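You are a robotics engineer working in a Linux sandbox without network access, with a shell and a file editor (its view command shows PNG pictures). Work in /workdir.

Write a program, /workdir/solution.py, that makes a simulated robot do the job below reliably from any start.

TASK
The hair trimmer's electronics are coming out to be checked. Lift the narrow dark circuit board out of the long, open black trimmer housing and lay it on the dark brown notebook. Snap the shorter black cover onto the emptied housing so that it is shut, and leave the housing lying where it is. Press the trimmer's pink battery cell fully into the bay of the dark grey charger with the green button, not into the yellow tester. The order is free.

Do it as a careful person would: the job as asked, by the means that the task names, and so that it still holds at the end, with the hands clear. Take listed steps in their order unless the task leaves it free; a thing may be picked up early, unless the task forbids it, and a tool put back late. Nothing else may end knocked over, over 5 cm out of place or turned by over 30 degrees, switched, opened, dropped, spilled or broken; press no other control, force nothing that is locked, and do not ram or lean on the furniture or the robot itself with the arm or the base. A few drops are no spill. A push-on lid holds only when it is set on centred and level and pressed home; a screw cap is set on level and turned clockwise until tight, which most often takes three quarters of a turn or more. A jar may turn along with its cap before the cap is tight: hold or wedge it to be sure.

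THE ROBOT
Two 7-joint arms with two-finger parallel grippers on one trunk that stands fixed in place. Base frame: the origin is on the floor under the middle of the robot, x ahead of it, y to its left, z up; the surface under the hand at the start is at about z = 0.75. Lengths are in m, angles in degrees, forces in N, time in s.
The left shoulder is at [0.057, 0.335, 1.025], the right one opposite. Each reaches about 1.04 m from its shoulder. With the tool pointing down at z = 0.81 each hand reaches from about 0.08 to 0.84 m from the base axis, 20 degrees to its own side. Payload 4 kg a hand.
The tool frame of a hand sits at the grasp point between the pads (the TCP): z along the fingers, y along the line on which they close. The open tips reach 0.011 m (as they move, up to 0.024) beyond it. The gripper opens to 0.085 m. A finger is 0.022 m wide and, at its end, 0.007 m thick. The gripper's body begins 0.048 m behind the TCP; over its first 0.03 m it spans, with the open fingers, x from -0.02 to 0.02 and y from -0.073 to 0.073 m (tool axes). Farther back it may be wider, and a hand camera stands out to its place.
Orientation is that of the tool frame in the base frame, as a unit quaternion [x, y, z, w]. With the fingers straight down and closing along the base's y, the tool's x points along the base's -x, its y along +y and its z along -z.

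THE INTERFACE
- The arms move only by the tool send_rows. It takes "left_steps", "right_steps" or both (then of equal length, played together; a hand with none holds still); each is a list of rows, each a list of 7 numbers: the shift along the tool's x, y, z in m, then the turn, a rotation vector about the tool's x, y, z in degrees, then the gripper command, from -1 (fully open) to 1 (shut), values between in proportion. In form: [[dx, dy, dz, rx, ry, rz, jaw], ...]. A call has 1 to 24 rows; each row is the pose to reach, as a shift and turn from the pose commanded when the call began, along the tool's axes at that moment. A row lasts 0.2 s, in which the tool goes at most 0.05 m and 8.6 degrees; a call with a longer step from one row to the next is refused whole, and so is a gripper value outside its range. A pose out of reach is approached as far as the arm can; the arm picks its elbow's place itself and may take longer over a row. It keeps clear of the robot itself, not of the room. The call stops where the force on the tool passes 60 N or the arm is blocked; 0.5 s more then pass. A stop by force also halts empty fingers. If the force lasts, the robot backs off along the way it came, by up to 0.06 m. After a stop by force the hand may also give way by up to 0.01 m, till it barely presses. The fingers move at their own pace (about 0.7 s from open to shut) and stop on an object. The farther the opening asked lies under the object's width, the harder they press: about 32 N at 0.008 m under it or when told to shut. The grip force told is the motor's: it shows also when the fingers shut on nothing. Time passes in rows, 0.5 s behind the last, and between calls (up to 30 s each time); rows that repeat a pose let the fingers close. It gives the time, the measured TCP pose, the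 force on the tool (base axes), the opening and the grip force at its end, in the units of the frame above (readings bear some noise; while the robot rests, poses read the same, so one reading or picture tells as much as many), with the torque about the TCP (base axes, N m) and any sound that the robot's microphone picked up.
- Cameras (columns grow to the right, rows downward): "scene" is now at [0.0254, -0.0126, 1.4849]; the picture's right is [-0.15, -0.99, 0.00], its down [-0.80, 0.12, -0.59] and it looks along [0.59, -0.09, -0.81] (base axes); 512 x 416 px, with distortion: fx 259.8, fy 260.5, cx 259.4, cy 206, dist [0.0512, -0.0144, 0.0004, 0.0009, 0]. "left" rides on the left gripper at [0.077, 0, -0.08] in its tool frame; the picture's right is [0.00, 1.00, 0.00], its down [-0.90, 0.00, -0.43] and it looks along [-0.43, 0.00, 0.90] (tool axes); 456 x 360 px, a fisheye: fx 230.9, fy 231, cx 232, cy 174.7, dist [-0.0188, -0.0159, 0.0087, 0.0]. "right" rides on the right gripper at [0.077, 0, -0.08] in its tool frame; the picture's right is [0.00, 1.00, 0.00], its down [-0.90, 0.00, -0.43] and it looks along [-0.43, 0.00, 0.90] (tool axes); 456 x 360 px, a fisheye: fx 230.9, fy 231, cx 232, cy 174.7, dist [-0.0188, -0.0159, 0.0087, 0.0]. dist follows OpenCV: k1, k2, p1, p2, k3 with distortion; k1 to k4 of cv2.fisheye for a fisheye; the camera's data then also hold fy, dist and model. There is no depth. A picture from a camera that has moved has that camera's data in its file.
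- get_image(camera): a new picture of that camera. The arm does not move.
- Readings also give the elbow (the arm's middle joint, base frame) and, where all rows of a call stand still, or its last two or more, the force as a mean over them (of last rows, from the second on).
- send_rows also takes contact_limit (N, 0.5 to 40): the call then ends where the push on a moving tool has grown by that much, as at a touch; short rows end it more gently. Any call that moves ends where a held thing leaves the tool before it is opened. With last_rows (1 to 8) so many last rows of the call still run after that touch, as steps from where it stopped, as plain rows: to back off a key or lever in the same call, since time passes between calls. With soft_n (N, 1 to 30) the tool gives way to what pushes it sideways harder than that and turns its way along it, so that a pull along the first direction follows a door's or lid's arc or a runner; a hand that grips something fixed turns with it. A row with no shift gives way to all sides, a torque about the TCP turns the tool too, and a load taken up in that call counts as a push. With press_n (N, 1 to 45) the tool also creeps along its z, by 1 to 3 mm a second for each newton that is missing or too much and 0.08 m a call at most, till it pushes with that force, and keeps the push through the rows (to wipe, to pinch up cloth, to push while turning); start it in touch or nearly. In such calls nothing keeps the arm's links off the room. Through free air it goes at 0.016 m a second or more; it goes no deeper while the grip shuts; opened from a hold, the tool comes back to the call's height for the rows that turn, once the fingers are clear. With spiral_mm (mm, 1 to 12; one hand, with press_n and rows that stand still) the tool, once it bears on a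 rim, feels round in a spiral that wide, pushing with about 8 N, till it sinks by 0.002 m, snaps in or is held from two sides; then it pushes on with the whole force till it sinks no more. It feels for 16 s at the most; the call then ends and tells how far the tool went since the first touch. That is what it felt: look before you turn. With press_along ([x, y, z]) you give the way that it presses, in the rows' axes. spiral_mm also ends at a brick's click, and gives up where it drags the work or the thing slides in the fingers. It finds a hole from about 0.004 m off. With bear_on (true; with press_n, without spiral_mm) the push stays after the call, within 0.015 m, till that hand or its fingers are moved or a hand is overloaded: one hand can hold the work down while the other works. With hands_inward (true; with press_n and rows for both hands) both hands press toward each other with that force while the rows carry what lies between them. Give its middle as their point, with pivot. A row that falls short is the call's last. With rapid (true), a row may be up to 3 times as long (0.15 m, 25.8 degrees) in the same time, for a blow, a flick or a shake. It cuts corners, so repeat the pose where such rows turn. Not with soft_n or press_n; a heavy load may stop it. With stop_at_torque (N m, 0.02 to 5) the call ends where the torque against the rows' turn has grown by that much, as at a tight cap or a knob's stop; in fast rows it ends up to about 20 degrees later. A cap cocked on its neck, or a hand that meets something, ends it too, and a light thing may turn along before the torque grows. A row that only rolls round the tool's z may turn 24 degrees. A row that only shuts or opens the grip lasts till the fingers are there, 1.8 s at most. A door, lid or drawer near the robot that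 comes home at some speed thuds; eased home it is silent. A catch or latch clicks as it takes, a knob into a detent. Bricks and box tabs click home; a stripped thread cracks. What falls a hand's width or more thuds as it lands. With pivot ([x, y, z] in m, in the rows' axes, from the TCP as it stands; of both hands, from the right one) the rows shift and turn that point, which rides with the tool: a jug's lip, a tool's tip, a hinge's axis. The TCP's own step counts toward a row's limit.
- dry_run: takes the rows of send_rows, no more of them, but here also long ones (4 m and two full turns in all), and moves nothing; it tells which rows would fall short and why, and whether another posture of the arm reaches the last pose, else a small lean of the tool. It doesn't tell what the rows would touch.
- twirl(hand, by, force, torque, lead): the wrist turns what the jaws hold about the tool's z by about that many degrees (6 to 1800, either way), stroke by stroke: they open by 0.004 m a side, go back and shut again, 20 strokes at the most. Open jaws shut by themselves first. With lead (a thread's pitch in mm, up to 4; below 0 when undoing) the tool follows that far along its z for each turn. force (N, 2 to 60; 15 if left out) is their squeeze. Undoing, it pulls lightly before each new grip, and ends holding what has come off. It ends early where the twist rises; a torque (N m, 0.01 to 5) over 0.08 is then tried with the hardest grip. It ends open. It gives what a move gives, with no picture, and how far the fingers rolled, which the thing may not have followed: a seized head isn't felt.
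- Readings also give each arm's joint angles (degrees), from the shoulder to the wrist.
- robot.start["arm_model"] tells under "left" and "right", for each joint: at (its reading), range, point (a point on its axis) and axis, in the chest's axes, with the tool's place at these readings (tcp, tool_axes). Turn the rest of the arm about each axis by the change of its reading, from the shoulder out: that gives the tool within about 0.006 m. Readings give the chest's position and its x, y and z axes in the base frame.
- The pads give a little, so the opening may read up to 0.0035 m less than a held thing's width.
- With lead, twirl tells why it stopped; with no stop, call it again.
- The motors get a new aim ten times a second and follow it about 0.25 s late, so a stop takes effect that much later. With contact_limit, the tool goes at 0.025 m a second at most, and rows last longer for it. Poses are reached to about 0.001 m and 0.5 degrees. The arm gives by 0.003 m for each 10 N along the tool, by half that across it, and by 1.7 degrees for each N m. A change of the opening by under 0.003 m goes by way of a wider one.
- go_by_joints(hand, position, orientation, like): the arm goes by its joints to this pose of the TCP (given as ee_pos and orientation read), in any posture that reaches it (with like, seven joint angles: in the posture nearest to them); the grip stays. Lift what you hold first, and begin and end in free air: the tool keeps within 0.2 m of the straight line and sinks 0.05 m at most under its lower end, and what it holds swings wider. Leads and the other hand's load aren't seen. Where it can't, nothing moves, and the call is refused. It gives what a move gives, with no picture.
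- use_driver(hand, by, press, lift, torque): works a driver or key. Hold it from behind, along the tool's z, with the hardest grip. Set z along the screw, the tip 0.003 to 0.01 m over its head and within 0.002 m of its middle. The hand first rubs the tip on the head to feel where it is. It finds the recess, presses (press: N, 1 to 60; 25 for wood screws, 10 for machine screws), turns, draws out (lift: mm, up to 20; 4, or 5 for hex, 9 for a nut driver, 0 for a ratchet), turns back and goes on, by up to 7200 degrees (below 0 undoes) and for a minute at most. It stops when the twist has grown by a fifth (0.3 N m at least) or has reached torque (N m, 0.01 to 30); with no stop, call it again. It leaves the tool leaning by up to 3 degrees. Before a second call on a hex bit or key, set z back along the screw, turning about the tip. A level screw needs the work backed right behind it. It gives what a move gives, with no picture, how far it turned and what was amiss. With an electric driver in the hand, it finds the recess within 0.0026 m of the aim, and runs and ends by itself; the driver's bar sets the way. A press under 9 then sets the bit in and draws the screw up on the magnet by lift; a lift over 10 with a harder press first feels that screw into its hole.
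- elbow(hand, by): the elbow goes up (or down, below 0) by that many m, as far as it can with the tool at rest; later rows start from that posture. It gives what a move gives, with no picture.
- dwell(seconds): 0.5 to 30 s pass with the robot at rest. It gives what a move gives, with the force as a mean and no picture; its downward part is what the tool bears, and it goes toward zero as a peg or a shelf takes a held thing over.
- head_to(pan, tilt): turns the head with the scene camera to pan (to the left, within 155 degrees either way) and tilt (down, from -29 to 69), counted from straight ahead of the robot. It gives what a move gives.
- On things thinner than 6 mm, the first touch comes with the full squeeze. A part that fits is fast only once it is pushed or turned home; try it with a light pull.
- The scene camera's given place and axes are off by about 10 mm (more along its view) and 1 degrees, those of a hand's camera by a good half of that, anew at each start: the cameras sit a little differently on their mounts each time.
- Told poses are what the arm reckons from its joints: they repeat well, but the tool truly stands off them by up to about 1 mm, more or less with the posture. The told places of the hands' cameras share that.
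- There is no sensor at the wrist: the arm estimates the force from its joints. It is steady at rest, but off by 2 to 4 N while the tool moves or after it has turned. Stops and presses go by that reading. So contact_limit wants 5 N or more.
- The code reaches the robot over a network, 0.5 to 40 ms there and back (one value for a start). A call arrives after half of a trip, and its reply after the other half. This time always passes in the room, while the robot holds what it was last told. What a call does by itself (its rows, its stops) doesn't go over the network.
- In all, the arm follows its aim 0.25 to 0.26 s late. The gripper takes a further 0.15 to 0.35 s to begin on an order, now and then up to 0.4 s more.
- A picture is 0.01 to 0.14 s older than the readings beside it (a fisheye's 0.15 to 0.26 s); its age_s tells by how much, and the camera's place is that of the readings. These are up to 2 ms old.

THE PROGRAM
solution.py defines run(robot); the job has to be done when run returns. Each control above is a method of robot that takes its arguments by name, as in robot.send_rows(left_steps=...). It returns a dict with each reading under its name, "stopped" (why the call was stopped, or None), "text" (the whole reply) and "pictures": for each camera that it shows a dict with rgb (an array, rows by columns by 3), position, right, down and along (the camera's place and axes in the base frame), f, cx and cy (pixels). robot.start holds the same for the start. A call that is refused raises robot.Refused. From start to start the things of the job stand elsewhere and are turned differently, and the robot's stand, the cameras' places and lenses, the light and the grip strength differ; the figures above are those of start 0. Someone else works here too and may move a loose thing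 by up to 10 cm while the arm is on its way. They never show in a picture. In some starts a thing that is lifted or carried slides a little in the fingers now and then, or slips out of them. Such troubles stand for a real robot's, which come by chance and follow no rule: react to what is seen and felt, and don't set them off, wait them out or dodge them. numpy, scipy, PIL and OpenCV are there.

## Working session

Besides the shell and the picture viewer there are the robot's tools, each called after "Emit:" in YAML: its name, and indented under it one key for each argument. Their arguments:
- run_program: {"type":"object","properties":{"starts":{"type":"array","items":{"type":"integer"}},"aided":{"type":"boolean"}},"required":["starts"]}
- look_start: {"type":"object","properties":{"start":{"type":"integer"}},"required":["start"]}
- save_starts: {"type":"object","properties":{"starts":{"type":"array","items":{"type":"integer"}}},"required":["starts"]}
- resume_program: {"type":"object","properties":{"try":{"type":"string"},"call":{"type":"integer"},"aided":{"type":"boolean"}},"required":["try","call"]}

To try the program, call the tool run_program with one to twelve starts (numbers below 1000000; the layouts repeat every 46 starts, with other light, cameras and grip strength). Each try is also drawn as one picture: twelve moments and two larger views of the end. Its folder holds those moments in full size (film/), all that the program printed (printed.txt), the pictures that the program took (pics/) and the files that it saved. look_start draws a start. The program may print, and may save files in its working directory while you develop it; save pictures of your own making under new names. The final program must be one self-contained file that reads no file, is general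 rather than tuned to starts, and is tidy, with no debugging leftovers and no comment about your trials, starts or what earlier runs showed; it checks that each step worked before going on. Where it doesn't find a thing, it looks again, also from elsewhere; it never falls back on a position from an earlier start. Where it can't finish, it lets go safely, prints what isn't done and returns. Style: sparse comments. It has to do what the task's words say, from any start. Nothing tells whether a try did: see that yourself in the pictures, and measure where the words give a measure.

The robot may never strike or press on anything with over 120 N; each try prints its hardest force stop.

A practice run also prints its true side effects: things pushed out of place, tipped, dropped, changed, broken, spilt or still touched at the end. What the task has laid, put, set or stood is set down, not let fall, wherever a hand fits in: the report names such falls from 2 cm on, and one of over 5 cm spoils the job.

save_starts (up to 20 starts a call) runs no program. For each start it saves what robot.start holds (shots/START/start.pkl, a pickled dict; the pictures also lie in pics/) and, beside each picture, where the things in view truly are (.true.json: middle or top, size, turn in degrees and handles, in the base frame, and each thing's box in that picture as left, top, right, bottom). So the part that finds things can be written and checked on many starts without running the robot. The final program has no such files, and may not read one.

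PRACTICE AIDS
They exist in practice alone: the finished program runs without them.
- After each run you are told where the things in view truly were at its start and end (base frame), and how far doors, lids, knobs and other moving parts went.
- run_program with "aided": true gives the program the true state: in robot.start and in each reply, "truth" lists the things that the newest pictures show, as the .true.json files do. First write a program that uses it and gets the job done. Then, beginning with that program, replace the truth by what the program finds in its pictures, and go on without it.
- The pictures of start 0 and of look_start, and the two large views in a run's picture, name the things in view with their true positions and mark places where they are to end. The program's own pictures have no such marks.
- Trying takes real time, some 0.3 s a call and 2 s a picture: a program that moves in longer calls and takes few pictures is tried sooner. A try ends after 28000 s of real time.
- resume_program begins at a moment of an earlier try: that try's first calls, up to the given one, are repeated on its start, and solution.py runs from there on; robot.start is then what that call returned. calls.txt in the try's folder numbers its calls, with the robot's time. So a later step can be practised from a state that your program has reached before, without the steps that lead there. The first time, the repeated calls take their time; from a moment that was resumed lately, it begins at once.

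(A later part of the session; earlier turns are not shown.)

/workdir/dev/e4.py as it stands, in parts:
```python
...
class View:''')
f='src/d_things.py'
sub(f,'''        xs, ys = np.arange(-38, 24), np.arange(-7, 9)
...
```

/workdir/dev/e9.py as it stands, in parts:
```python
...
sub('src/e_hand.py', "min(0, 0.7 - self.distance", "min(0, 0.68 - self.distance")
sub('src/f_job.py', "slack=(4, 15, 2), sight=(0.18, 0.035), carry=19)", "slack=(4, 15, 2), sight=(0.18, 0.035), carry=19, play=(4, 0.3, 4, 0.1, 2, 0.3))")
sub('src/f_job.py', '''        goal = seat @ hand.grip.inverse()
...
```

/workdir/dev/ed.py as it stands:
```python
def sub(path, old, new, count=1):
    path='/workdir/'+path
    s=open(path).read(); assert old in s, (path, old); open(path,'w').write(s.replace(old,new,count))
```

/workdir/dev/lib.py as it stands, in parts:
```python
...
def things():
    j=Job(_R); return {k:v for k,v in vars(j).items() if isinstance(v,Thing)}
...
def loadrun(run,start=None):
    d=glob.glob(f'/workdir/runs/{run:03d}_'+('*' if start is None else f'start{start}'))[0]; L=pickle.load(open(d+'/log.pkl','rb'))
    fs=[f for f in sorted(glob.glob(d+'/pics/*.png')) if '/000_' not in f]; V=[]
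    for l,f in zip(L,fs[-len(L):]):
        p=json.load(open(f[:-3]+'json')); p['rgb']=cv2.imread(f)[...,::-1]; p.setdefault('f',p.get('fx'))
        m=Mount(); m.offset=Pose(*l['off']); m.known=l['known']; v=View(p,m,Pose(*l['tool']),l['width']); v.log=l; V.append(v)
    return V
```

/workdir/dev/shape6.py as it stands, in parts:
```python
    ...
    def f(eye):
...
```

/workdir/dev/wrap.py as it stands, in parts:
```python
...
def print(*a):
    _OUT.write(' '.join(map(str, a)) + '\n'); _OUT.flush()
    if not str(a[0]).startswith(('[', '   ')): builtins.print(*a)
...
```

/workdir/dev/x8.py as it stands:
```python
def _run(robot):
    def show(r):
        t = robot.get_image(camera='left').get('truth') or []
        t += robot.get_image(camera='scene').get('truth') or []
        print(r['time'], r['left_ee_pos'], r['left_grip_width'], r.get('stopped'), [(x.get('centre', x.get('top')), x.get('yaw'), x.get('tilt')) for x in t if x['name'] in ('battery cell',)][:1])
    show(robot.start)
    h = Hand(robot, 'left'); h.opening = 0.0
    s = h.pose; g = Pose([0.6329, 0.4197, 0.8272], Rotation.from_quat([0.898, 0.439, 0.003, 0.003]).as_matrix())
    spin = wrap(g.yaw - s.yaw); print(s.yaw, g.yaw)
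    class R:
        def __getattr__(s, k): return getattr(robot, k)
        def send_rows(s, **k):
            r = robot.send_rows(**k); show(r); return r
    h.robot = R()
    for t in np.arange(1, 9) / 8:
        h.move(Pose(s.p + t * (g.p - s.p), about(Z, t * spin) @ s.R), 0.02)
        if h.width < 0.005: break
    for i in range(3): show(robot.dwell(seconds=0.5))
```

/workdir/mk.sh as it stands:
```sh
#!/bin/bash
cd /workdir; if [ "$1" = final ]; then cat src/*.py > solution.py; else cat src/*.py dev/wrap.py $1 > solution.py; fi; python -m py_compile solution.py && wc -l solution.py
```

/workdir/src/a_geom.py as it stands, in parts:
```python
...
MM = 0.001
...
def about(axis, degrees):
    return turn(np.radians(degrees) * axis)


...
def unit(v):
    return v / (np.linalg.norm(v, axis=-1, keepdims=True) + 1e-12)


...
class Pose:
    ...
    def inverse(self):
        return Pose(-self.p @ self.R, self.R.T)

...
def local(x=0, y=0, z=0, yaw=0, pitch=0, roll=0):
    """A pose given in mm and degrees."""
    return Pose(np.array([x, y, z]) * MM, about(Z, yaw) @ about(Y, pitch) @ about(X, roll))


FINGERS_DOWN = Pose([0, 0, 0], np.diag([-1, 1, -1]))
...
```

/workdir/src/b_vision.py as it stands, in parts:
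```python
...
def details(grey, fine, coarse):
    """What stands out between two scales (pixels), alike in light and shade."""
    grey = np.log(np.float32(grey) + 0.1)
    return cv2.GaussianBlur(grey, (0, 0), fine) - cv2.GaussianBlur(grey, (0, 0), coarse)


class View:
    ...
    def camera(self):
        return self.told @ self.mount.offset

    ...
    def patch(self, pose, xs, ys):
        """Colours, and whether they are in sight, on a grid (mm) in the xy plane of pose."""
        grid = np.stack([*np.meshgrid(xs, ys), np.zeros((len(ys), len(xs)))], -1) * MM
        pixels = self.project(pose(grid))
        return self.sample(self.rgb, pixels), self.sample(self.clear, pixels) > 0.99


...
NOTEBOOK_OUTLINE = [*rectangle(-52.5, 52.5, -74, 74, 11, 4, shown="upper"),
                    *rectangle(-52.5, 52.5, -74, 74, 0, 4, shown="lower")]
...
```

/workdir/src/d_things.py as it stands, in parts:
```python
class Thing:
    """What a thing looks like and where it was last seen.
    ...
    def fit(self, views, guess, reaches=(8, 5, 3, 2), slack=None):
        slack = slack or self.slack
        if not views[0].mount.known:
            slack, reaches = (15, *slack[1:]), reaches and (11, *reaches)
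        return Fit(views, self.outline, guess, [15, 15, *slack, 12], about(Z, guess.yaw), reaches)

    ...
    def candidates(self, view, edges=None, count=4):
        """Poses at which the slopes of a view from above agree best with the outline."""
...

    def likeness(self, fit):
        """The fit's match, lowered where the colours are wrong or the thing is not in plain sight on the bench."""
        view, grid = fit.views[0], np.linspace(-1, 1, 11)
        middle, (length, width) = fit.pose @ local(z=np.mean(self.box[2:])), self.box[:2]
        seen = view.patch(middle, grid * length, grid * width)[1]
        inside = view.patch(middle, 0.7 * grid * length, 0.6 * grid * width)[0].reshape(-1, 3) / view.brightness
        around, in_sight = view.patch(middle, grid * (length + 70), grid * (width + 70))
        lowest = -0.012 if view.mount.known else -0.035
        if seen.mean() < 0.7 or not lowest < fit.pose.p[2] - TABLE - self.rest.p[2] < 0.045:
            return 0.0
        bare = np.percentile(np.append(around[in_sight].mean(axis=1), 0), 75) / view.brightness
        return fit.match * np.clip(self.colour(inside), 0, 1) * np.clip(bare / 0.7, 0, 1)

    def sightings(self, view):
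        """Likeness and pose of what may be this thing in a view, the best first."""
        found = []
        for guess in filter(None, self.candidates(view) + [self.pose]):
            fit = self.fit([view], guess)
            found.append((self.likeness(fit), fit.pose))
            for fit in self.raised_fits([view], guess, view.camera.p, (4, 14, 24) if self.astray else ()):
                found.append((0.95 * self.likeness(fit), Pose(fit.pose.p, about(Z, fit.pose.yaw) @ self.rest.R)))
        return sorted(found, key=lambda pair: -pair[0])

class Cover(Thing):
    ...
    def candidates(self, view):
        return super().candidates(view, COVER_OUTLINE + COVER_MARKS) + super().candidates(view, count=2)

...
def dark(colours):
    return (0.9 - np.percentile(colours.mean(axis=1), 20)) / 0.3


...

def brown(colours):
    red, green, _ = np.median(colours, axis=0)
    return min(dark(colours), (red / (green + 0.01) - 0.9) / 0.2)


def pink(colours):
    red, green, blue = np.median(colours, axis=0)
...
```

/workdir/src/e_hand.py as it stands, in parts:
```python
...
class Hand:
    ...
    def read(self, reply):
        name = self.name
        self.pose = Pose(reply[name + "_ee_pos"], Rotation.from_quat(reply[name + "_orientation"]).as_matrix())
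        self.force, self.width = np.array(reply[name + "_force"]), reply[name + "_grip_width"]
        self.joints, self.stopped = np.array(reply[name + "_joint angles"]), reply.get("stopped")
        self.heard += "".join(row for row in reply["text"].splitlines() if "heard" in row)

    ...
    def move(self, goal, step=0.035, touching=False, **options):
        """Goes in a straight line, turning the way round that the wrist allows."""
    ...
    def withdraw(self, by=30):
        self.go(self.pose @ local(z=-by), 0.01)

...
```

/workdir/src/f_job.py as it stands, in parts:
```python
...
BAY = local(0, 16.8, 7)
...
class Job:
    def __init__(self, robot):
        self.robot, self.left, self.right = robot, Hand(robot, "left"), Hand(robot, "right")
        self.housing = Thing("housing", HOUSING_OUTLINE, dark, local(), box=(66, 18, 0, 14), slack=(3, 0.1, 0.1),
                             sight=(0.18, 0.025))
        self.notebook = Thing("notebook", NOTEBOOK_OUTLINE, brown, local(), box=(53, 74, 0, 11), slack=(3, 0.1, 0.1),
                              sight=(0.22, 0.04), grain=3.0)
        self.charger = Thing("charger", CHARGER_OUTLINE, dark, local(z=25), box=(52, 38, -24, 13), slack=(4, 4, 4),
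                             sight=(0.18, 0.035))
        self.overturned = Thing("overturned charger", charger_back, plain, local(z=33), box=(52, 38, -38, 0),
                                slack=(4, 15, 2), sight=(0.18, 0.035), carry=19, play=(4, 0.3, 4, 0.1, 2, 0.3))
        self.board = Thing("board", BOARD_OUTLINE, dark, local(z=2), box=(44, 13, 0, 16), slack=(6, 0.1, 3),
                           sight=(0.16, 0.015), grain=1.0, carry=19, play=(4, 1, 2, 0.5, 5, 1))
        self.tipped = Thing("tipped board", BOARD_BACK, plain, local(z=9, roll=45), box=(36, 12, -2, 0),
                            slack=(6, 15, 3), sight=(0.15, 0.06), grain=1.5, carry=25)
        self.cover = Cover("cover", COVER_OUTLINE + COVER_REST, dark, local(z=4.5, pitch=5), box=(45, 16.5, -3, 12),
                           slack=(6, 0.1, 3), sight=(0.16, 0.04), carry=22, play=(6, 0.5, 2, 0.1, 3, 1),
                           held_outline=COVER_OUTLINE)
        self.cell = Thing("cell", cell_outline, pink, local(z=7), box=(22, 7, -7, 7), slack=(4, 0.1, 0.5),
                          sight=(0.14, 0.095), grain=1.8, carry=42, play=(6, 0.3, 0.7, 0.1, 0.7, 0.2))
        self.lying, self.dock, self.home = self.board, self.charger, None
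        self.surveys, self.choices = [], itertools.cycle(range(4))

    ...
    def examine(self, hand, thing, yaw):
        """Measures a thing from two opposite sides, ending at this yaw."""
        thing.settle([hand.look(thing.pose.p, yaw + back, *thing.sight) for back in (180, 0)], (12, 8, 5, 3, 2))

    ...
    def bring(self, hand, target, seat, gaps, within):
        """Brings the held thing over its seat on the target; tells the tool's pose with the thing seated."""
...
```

View /workdir/dev/a.png

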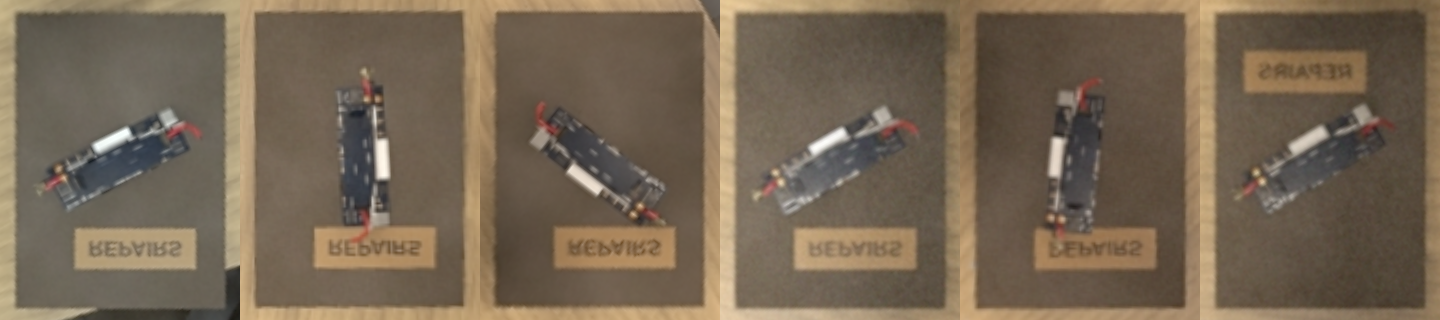

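```bash
cd /workdir && python - <<'E'
import sys; sys.path.insert(0,'dev')
from ed import sub
sub('src/d_things.py', '''    def likeness(self, fit):
        view, xs, ys = fit.views[0], np.arange(-38, 24), np.arange(-7, 9)
        x, y = np.meshgrid(xs, ys)
        marks = (np.hypot(x + 28.65, y - 1.43) < 4.83) | ((abs(x + 10) < 14) & (abs(y - 0.5) < 2.5))
        seen = view.patch(fit.pose @ local(z=12), xs, ys)[0].mean(axis=2) / view.brightness
        a, b = details(marks, 1, 6).ravel(), details(seen, 1, 6).ravel()
        return super().likeness(fit) * max(0, unit(a - a.mean()) @ unit(b - b.mean())) / 0.75
''', '''    def likeness(self, fit):
        x, y = np.meshgrid(np.arange(-38, 24), np.arange(-7, 9))
        marks = (np.hypot(x + 28.65, y - 1.43) < 4.83) | ((abs(x + 10) < 14) & (abs(y - 0.5) < 2.5))
        return super().likeness(fit) * resemblance(fit, x, y, 12, marks) / 0.75


class Notebook(Thing):
    """The notebook is told from dark clutter by its label."""

    def likeness(self, fit):
        x, y = np.meshgrid(np.arange(-40, 48, 2), np.arange(26, 68, 2))
        label = (abs(x - 7.2) < 30.3) & (abs(y - 44.3) < 10.3)
        return super().likeness(fit) * min(1, resemblance(fit, x, y, 11, label) / 0.6)


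def resemblance(fit, x, y, z, marks):
    """How well light marks on a grid (mm) on top of a thing agree with what is seen there."""
    view = fit.views[0]
    seen = view.patch(fit.pose @ local(z=z), x[0], y[:, 0])[0].mean(axis=2) / view.brightness
    a, b = details(marks, 1, 6).ravel(), details(seen, 1, 6).ravel()
    return max(0, unit(a - a.mean()) @ unit(b - b.mean()))
''')
sub('src/d_things.py', '''def brown(colours):
    red, green, _ = np.median(colours, axis=0)
    return min(dark(colours), (red / (green + 0.01) - 0.9) / 0.2)


''', '')
sub('src/f_job.py', '''        self.notebook = Thing("notebook", NOTEBOOK_OUTLINE, brown, local(), box=(53, 74, 0, 11), slack=(3, 0.1, 0.1),
                              sight=(0.22, 0.04), grain=3.0)''', '''        self.notebook = Notebook("notebook", NOTEBOOK_OUTLINE, dark, local(), box=(53, 74, 0, 11), slack=(3, 0.1, 0.1),
                                 sight=(0.22, 0.04), grain=3.0)''')
E
cd dev; cat > nb2.py <<'E'
from lib import *
import re,multiprocessing as mp
def one(d):
    run,start=int(d.split('/')[-2][:3]),int(d.split('start')[1].split('/')[0])
    L=open(d).read(); m=re.findall(r'confirm notebook True from .*? -> \(([-\d.]+) ([-\d.]+)',L)
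    if not m: return []
    trues=np.array(m,float)/1000; nb=things()['notebook']; out=[]
    try: V=loadrun(run,start)
    except Exception as e: return []
    R=[(i,v) for i,v in enumerate(V) if v.log['hand']=='right' and not v.log['load']]
    cs=[int(x) for x in re.findall(r'v(\d+)\] confirm notebook',L)]
    x, y = np.meshgrid(np.arange(-40, 48, 2), np.arange(26, 68, 2)); label = (abs(x - 7.2) < 30.3) & (abs(y - 44.3) < 10.3)
    for i,v in R:
        if not (v.camera.p[2]>1.08 and i<=cs[0] or i in cs): continue
        C=nb.candidates(v)
        for k in range(0,len(C),2):
            fs=[nb.fit([v],g) for g in C[k:k+2]]; f=max(fs,key=nb.likeness)
            l=Thing.likeness(nb,f)
            if l>0.45: out.append((run,start,i,i>cs[0],np.linalg.norm(f.pose.p[:2]-trues,axis=1).min()<0.03,round(l,2),round(resemblance(f,x,y,11,label),2),round(nb.likeness(f),2),(f.pose.p[:2]*1000).round().tolist()))
    return out
if __name__=='__main__':
    ds=[d for d in sorted(glob.glob('/workdir/runs/0[2-5]*_start*/log.txt')) if int(d.split('/')[-2][:3])>=22]
    R=sum(mp.Pool(2).map(one,ds),[])
    for name,sel in (('true bare',[r for r in R if r[4] and not r[3]]),('true w/ board',[r for r in R if r[4] and r[3]]),('false',[r for r in R if not r[4]])):
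        print(name,len(sel),'ncc',np.percentile([r[6] for r in sel],[0,2,10,50,90,98,100]).round(2)); l=np.sort([r[7] for r in sel]); print(l[-10:] if name=='false' else l[:10])
E
OMP_NUM_THREADS=1 python nb2.py
```

```text
true bare 112 ncc [0.41 0.92 0.93 0.94 0.97 0.98 0.98]
[0.52 0.73 0.82 0.82 0.83 0.84 0.86 0.86 0.88 0.92]
true w/ board 92 ncc [0.57 0.79 0.84 0.93 0.96 0.98 0.98]
[0.83 0.83 0.83 0.83 0.86 0.87 0.88 0.89 0.91 0.91]
false 296 ncc [0.   0.   0.   0.13 0.43 0.54 0.62]
[0.5  0.51 0.52 0.52 0.52 0.53 0.53 0.54 0.54 0.56]
```

```bash
cd /workdir && sed -i 's|resemblance(fit, x, y, 11, label) / 0.6)|resemblance(fit, x, y, 11, label) / 0.7)|' src/d_things.py && python - <<'E'
import pickle,numpy as np
L=pickle.load(open('runs/051_start1029/log.pkl','rb')); l=L[18]
open('dev/x8.py','w').write(f'''
def _run(robot):
    job = Job(robot); h = job.left; h.opening = 0.0; ch = job.charger
    h.mount.offset = Pose({l['off'][0].tolist()}, {l['off'][1].tolist()}); h.mount.known = True
    h.load, h.held_width, h.source = job.cell, 0.0137, local()
    h.grip = Pose(np.array([0.2, -0.8, 21.0]) * MM, FINGERS_DOWN.R @ about(Z, 180))
    ch.pose = Pose([0.6076, 0.3619, 0.7764], about(Z, -71.9)); ch.pose = ch.pose
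    job.examine(h, ch, h.pose.yaw)
    out = []
    for dx, dy in OFFS:
        goal = job.bring(h, ch, BAY @ local(dx, dy), [0.016, 0.016], 0.0015); before = ch.pose
        free = h.force; h.move(goal @ local(z=-12), 0.004, touching=True); tr = []
        for depth in np.arange(-10.5, 3, 1.5):
            h.move(goal @ local(z=depth), touching=True)
            tr.append((h.pose.p[2] * 1000, (h.force - free)[2]))
            if tr[-1][0] < 810.7 or tr[-1][1] > 12: break
        f = ch.fit([h.view()], before); d = (before @ BAY).inverse() @ f.pose @ BAY
        builtins.print(f"off {{dx}} {{dy}} peak {{max(t[1] for t in tr):.1f}} at {{max(tr, key=lambda t: t[1])[0]:.1f}} end {{tr[-1][0]:.1f}} moved {{d.p[0]*1000:.1f}} {{d.p[1]*1000:.1f}} yaw {{d.yaw:.1f}} m {{f.match:.2f}}")
        h.withdraw(14)
OFFS = [(x, y) for x in (-1.2, -0.6, 0, 0.6, 1.2) for y in (0, 1, -1)]
''')
E
./mk.sh dev/x8.py
```

```text
1260 solution.py
```

Emit:
resume_program:
  try: "051_start1029"
  call: 87

```text
start 1029: the program crashed; ended at 350 s after 226 calls; force stops 0; side effects: charger was pushed out of place; cell pink was dropped, not set down; cell pink was not pressed home; picture: runs/056_start1029/film.png
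truly, at the start (base frame, m): circuit board middle [0.37, 0.022, 0.76], turned 90.0 degrees; dark notebook middle [0.314, -0.242, 0.755], turned -9.0 degrees; trimmer housing middle [0.37, 0.001, 0.757], turned 90.0 degrees; battery cell middle [0.408, 0.325, 0.757], turned -80.0 degrees; cell charger bay top [0.623, 0.367, 0.774], turned -72.0 degrees; flux tin lid middle [0.584, -0.098, 0.768], turned 90.0 degrees; cell charger plug middle [0.575, 0.477, 0.806], turned 0.0 degrees; flux tin middle [0.584, -0.098, 0.761], turned 90.0 degrees; cordless soldering iron middle [0.654, -0.05, 0.784], turned 90.0 degrees; flux brush middle [0.518, -0.103, 0.754], turned -92.0 degrees; charger button middle [0.586, 0.386, 0.776], slid to -0.0 (shut 0.0, open 0.001); brass wool pot middle [0.584, -0.018, 0.766], turned 90.0 degrees; cell charger spring contact middle [0.616, 0.388, 0.781], slid to -0.0006 (shut -0.001, open 0.002); computer mouse middle [0.585, -0.2, 0.772], turned 174.0 degrees; contact cleaner nozzle middle [0.584, -0.366, 0.964], slid to -0.0 (shut 0.0, open 0.003); cell charger cord middle [0.551, 0.418, 0.756]
truly, at the end (base frame, m): circuit board middle [0.37, 0.022, 0.76], turned 90.0 degrees; dark notebook middle [0.314, -0.242, 0.755], turned -9.0 degrees; trimmer housing middle [0.37, 0.001, 0.757], turned 90.0 degrees; battery cell middle [0.684, 0.445, 0.757], turned 68.0 degrees; cell charger bay top [0.638, 0.378, 0.774], turned -32.0 degrees; charger button middle [0.598, 0.369, 0.775], slid to -0.0 (shut 0.0, open 0.001); cell charger middle [0.629, 0.364, 0.768], turned -32.0 degrees; cell charger plug middle [0.575, 0.477, 0.806], turned 0.0 degrees; cell charger cord middle [0.546, 0.418, 0.757]; microfibre cloth middle [0.807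, 0.402, 0.753], its own corners [[0.918, 0.302, 0.753], [0.909, 0.506, 0.753], [0.704, 0.498, 0.753], [0.712, 0.294, 0.754]], 100% lying open; contact cleaner nozzle middle [0.584, -0.366, 0.964], slid to -0.0 (shut 0.0, open 0.003); cell tester spring contact middle [0.689, 0.137, 0.772], slid to -0.0006 (shut -0.001, open 0.002); contact cleaner can middle [0.584, -0.358, 0.853], turned 90.0 degrees; cell tester middle [0.675, 0.115, 0.764], turned -90.0 degrees; notebook cover middle [0.314, -0.242, 0.761], turned to -0.0 degrees (shut 0.0, open 178.0); stubby screwdriver middle [0.518, -0.26, 0.766], turned 95.0 degrees
truly, parts that move: charger button slides from 0 (shut) to 1 (open) mm: -0 at the start, -0 to -0 on the way, -0 at the end; cell charger spring contact slides from -1 (shut) to 2 (open) mm: -0.6 at the start, -0.6 to -0.6 on the way, -0.6 at the end; contact cleaner nozzle slides from 0 (shut) to 3 (open) mm: -0 at the start, -0 to -0 on the way, -0 at the end; cell tester spring contact slides from -1 (shut) to 2 (open) mm: -0.6 at the start, -0.6 to -0.6 on the way, -0.6 at the end; notebook cover turns from 0 (shut) to 178 (open) degrees: -0 at the start, -0 to -0 on the way, -0 at the end
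d 809.6 moved -1.4 0.5 yaw 0.7 m 0.88
off -1.2 -1 peak 1.9 at 809.3 end 809.3 moved -1.8 -0.3 yaw 0.8 m 0.88
off -0.6 0 peak 4.4 at 818.5 end 810.6 moved -2.2 1.1 yaw -0.2 m 0.95
off -0.6 1 peak 2.3 at 812.1 end 810.2 moved -1.1 0.2 yaw -0.1 m 0.95
off -0.6 -1 peak 2.9 at 810.1 end 810.1 moved -1.2 0.6 yaw 0.1 m 0.97
off 0 0 peak 7.7 at 815.6 end 809.7 moved -0.6 0.5 yaw -0.3 m 0.96
off 0 1 peak 3.1 at 810.9 end 809.4 moved -1.3 0.3 yaw -0.1 m 0.97
off 0 -1 peak 2.5 at 816.1 end 810.1 moved -0.3 0.8 yaw 0.2 m 0.97
off 0.6 0 peak 7.6 at 815.4 end 809.9 moved -0.1 0.2 yaw 0.1 m 0.98
off 0.6 1 peak 8.2 at 815.3 end 808.3 moved -0.1 0.2 yaw 0.1 m 0.97
off 0.6 -1 peak 10.5 at 815.4 end 807.1 moved -0.1 0.5 yaw 0.4 m 0.97
Traceback (most recent call last):
  File "solution.py", line 1239, in run
    try: _run(robot)
         ~~~~^^^^^^^
  File "solution.py", line 1251, in _run
    goal = job.bring(h, ch, BAY @ local(dx, dy), [0.016, 0.016], 0.0015); before = ch.pose
  File "solution.py", line 906, in bring
    self.find(hand, target)
    ~~~~~~~~~^^^^^^^^^^^^^^
  File "solution.py", line 839, in find
    if seek(hand, thing, near):
       ~~~~^^^^^^^^^^^^^^^^^^^
  File "solution.py", line 1184, in g
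    try: r = f(self, *a, **k)
             ~^^^^^^^^^^^^^^^
  File "solution.py", line 788, in confirm
    view = hand.look(spot, hand.yaw_for(spot, roll), thing.sight[0] + 0.03, 0.04)
  File "solution.py", line 682, in look
    self.travel(Pose(point, lean) @ Pose(offset, R))
    ~~~~~~~~~~~^^^^^^^^^^^^^^^^^^^^^^^^^^^^^^^^^^^^^
  File "solution.py", line 625, in travel
    self.go(goal, step)
    ~~~~~~~^^^^^^^^^^^^
  File "solution.py", line 602, in go
    if not self.move(goal, step, **options) and "force" in self.stopped:
           ~~~~~~~~~^^^^^^^^^^^^^^^^^^^^^^^
  File "solution.py", line 595, in move
    self.send(path[first:] if last else path[first:first + 20], touching or not last, **options)
    ~~~~~~~~~^^^^^^^^^^^^^^^^^^^^^^^^^^^^^^^^^^^^^^^^^^^^^^^^^^^^^^^^^^^^^^^^^^^^^^^^^^^^^^^^^^^
  File "solution.py", line 1184, in g
    try: r = f(self, *a, **k)
             ~^^^^^^^^^^^^^^^
  File "solution.py", line 579, in send
    raise Trouble(f"the {thing.name} slipped out of the fingers")
<run_path>.Trouble: the cell slipped out of the fingers
```

```bash
cd /workdir; wc -l src/*.py; cat mk.sh; cat src/e_hand.py
```

```text
   93 src/a_geom.py
  170 src/b_vision.py
  110 src/c_fit.py
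  149 src/d_things.py
  204 src/e_hand.py
  446 src/f_job.py
 1172 total
#!/bin/bash
cd /workdir; if [ "$1" = final ]; then cat src/*.py > solution.py; else cat src/*.py dev/wrap.py $1 > solution.py; fi; python -m py_compile solution.py && wc -l solution.py
# ---------------------------------------------------------------- the arms

class Hand:
    OPEN = 0.085
    CLEAR = TABLE + 0.125
    CAMERA = np.array([0.077, 0, -0.08])
    POSTURE = [0, 10, 0, 100, 0, 70, 130]

    def __init__(self, robot, name):
        self.robot, self.name = robot, name
        self.side = 1 if name == "left" else -1
        self.shoulder = np.array([0.057, 0.335 * self.side])
        self.mount, self.opening, self.heard = Mount(), self.OPEN, ""
        self.load = self.grip = self.grip_seen = self.held_width = self.source = None
        self.read(robot.start)
        self.aim = self.pose

    def read(self, reply):
        name = self.name
        self.pose = Pose(reply[name + "_ee_pos"], Rotation.from_quat(reply[name + "_orientation"]).as_matrix())
        self.force, self.width = np.array(reply[name + "_force"]), reply[name + "_grip_width"]
        self.joints, self.stopped = np.array(reply[name + "_joint angles"]), reply.get("stopped")
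        self.heard += "".join(row for row in reply["text"].splitlines() if "heard" in row)

    def bearing(self, point):
        return np.degrees(np.arctan2(point[1] - self.shoulder[1], point[0] - self.shoulder[0]))

    def roll(self, pose):
        """About where the wrist's last joint stands at this pose; it ends at 175 degrees either way."""
        return wrap(160 - self.side * (pose.yaw - self.bearing(pose.p)))

    def yaw_for(self, point, roll):
        return self.bearing(point) + self.side * (160 - roll)

    def distance(self, point):
        return np.linalg.norm(point[:2] - self.shoulder)

    def reaches(self, point):
        return self.distance(point) < 0.76 and point[0] > 0.08

    def send(self, path, touching=False, **options):
        steps = [self.aim.inverse() @ pose for pose in path]
        jaw = float(np.clip(1 - 2 * self.opening / self.OPEN, -1, 1))
        rows = [[*step.p.tolist(), *np.degrees(turn_of(step.R)).tolist(), jaw] for step in steps]
        self.read(self.robot.send_rows(**{self.name + "_steps": rows}, **options))
        self.aim = path[-1]
        shift, angle = self.aim.gap(self.pose)
        if self.stopped or not touching:
            # In free air the readings tell where the arm really aims.
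            share = 1.0 if self.stopped or shift > 0.002 or angle > 1 else 0.35
            error = self.aim.inverse() @ self.pose
            self.aim = self.aim @ Pose(share * error.p, turn(share * turn_of(error.R)))
        if self.load and (self.width < self.held_width - 0.0032 or "left the tool" in (self.stopped or "")):
            thing, self.load = self.load, None
            held, thing.astray = self.pose @ self.grip, True
            thing.pose = Pose([*held.p[:2], TABLE], about(Z, held.yaw)) @ thing.rest
            raise Trouble(f"the {thing.name} slipped out of the fingers")

    def move(self, goal, step=0.035, touching=False, **options):
        """Goes in a straight line, turning the way round that the wrist allows."""
        start = self.aim
        swing = wrap(self.bearing(goal.p) - self.bearing(start.p))
        spin = wrap(goal.yaw - start.yaw)
        if abs(spin) > 25:
            wanted = swing - self.side * (self.roll(goal) - self.joints[6])
            spin += 360 * round((wanted - spin) / 360)
        lean = turn_of((about(Z, spin) @ start.R).T @ goal.R)
        count = int(max(start.gap(goal)[0] / step, (abs(spin) + np.degrees(np.linalg.norm(lean))) / 7)) + 1
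        path = [Pose(start.p + t * (goal.p - start.p), about(Z, t * spin) @ start.R @ turn(t * lean))
                for t in np.arange(1, count + 1) / count] + [goal]
        for first in range(0, count, 20):
            last = first + 20 >= count
            self.send(path[first:] if last else path[first:first + 20], touching or not last, **options)
            if self.stopped:
                return False
        return True

    def go(self, goal, step=0.035, **options):
        for _ in range(3):
            if not self.move(goal, step, **options) and "force" in self.stopped:
                self.move(self.pose @ local(z=-12))
                raise Blocked(f"the {self.name} hand met something")
            shift, angle = self.pose.gap(goal)
            if shift < 0.002 and angle < 1.2:
                return
        raise OutOfReach(f"the {self.name} hand does not get there")

    def travel(self, goal):
        """Up, across and down; what is held stays low."""
        here, level, step = self.aim, self.CLEAR, 0.035
        if self.load:
            hanging = -(Pose([0, 0, 0], goal.R) @ self.grip)(self.load.corners)[:, 2].min()
            level, step = TABLE + self.load.carry * MM + hanging, 0.02
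        distance = np.linalg.norm((goal.p - here.p)[:2])
        if distance > 0.1 and self.distance(goal.p) < 0.64:
            level = max(level, here.p[2], goal.p[2])
        if distance > 0.015 or here.gap(goal)[1] > 10:
            if here.p[2] < level - 0.002:
                self.move(Pose([*here.p[:2], level], here.R), step)
            if goal.p[2] < level - 0.002:
                self.go(Pose([*goal.p[:2], level], goal.R), step)
        if self.load or goal.p[2] > min(self.CLEAR, self.aim.p[2]) - 0.005:
            self.go(goal, step)
        else:
            self.go(goal, step, contact_limit=10)

    def set_opening(self, opening, touching=False):
        self.opening = opening
        self.send([self.aim] * 3, touching)

    def press(self, goal, force, start=5, early=3):
        """Pushes along the fingers in short steps; tells how far (mm) the tool stays short of the goal."""
        free = self.force
        self.move(goal @ local(z=-start), 0.004, touching=True)
        for depth in np.arange(1.5 - start, 0.55 * force + 12, 1.5):
            self.move(goal @ local(z=depth), touching=True)
            push, short = (free - self.force) @ goal.R[:, 2], -goal.inverse()(self.pose.p)[2] / MM
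            if push > (8 if short > early else 18 if "snap" in self.heard else force) or short < -8:
                break
        self.move(self.aim @ local(z=min(0, 1 - depth - short)), 0.004, touching=True)
        return short

    def withdraw(self, by=30):
        self.go(self.pose @ local(z=-by), 0.01)

    def release(self, opening):
        thing, self.load = self.load, None
        thing.pose, thing.views = self.pose @ self.grip, []
        self.set_opening(opening, touching=True)
        self.withdraw()

    def lay_down(self, goal):
        """Lowers what is held until it touches, and lets go."""
        for limit in (6, 8):
            if not self.move(goal.shifted(-0.025 * Z), 0.003, contact_limit=limit):
                if self.pose.p[2] - goal.p[2] < 0.006:
                    break
        self.release(self.held_width + 0.012)

    def put_back(self):
        """Lays what is held where it was taken from or, failing that, right below."""
        if not self.load:
            return
        place = self.source
        try:
            self.travel(place.shifted(0.017 * Z))
        except OutOfReach:
            place = Pose([*self.aim.p[:2], place.p[2]], self.aim.R)
        self.lay_down(place)

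    def look(self, point, yaw, height, before=0.0, pitch=0.0):
        """A view with the camera at a height above a point, and so far before it; far out, the tool leans."""
        yaw = self.yaw_for(point, np.clip(self.roll(Pose(point, about(Z, yaw))), -150, 150))
        R = about(Z, yaw) @ FINGERS_DOWN.R @ about(Y, pitch)
        offset = height * Z - before * about(Z, yaw)[:, 0] - R @ self.CAMERA
        lean = turn(about(Z, self.bearing(point))[:, 1] * min(0, 0.68 - self.distance(point + offset)) / 0.4)
        if not self.load and self.pose.p[2] > TABLE + 0.06:
            self.opening = self.OPEN
        with contextlib.suppress(Blocked):
            self.travel(Pose(point, lean) @ Pose(offset, R))
        if not self.load and self.width < self.OPEN - 0.003:
            self.set_opening(self.OPEN)
        return self.view()

    def view(self):
        self.send([self.aim], touching=True)
        view = View(self.robot.get_image(camera=self.name)["pictures"][self.name], self.mount, self.pose, self.width)
        if self.load:
            if self.load.play:
                self.measure_grip(view)
            view.hide((self.pose @ self.grip)(self.load.corners))
        return view

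    def measure_grip(self, view):
        """Follows a thing that has slid or turned between the pads."""
        def fit(slide, reaches):
            guess = self.pose @ local(x=slide) @ self.grip
            return Fit([view], self.load.held_outline, guess, self.load.play, self.pose.R, reaches)

        best = fit(0, (3, 2, 2))
        if best.match < 0.8:
            others = [fit(slide, (6, 4, 3, 2)) for slide in range(-20, 21, 4)]
            best = max([best, *others], key=lambda other: other.match + 0.05 * (other is best))
        self.grip_seen = best.match > 0.5
        if self.grip_seen:
            self.grip = self.pose.inverse() @ best.pose

    def park(self):
        point = np.array([0.36, 0.38 * self.side, TABLE + 0.3])
        self.travel(Pose(point, about(Z, self.yaw_for(point, 125)) @ FINGERS_DOWN.R))

    def unwind(self):
        """Leaves a mirrored posture, in which a joint would run out on the way across the bench."""
        if np.abs(self.joints - self.POSTURE)[:6].max() < 110:
            return
        self.park()
        try:
            self.read(self.robot.go_by_joints(hand=self.name, position=self.pose.p.tolist(), like=self.POSTURE,
                                              orientation=Rotation.from_matrix(self.pose.R).as_quat().tolist()))
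        except self.robot.Refused:
            return
        self.aim = self.pose
```

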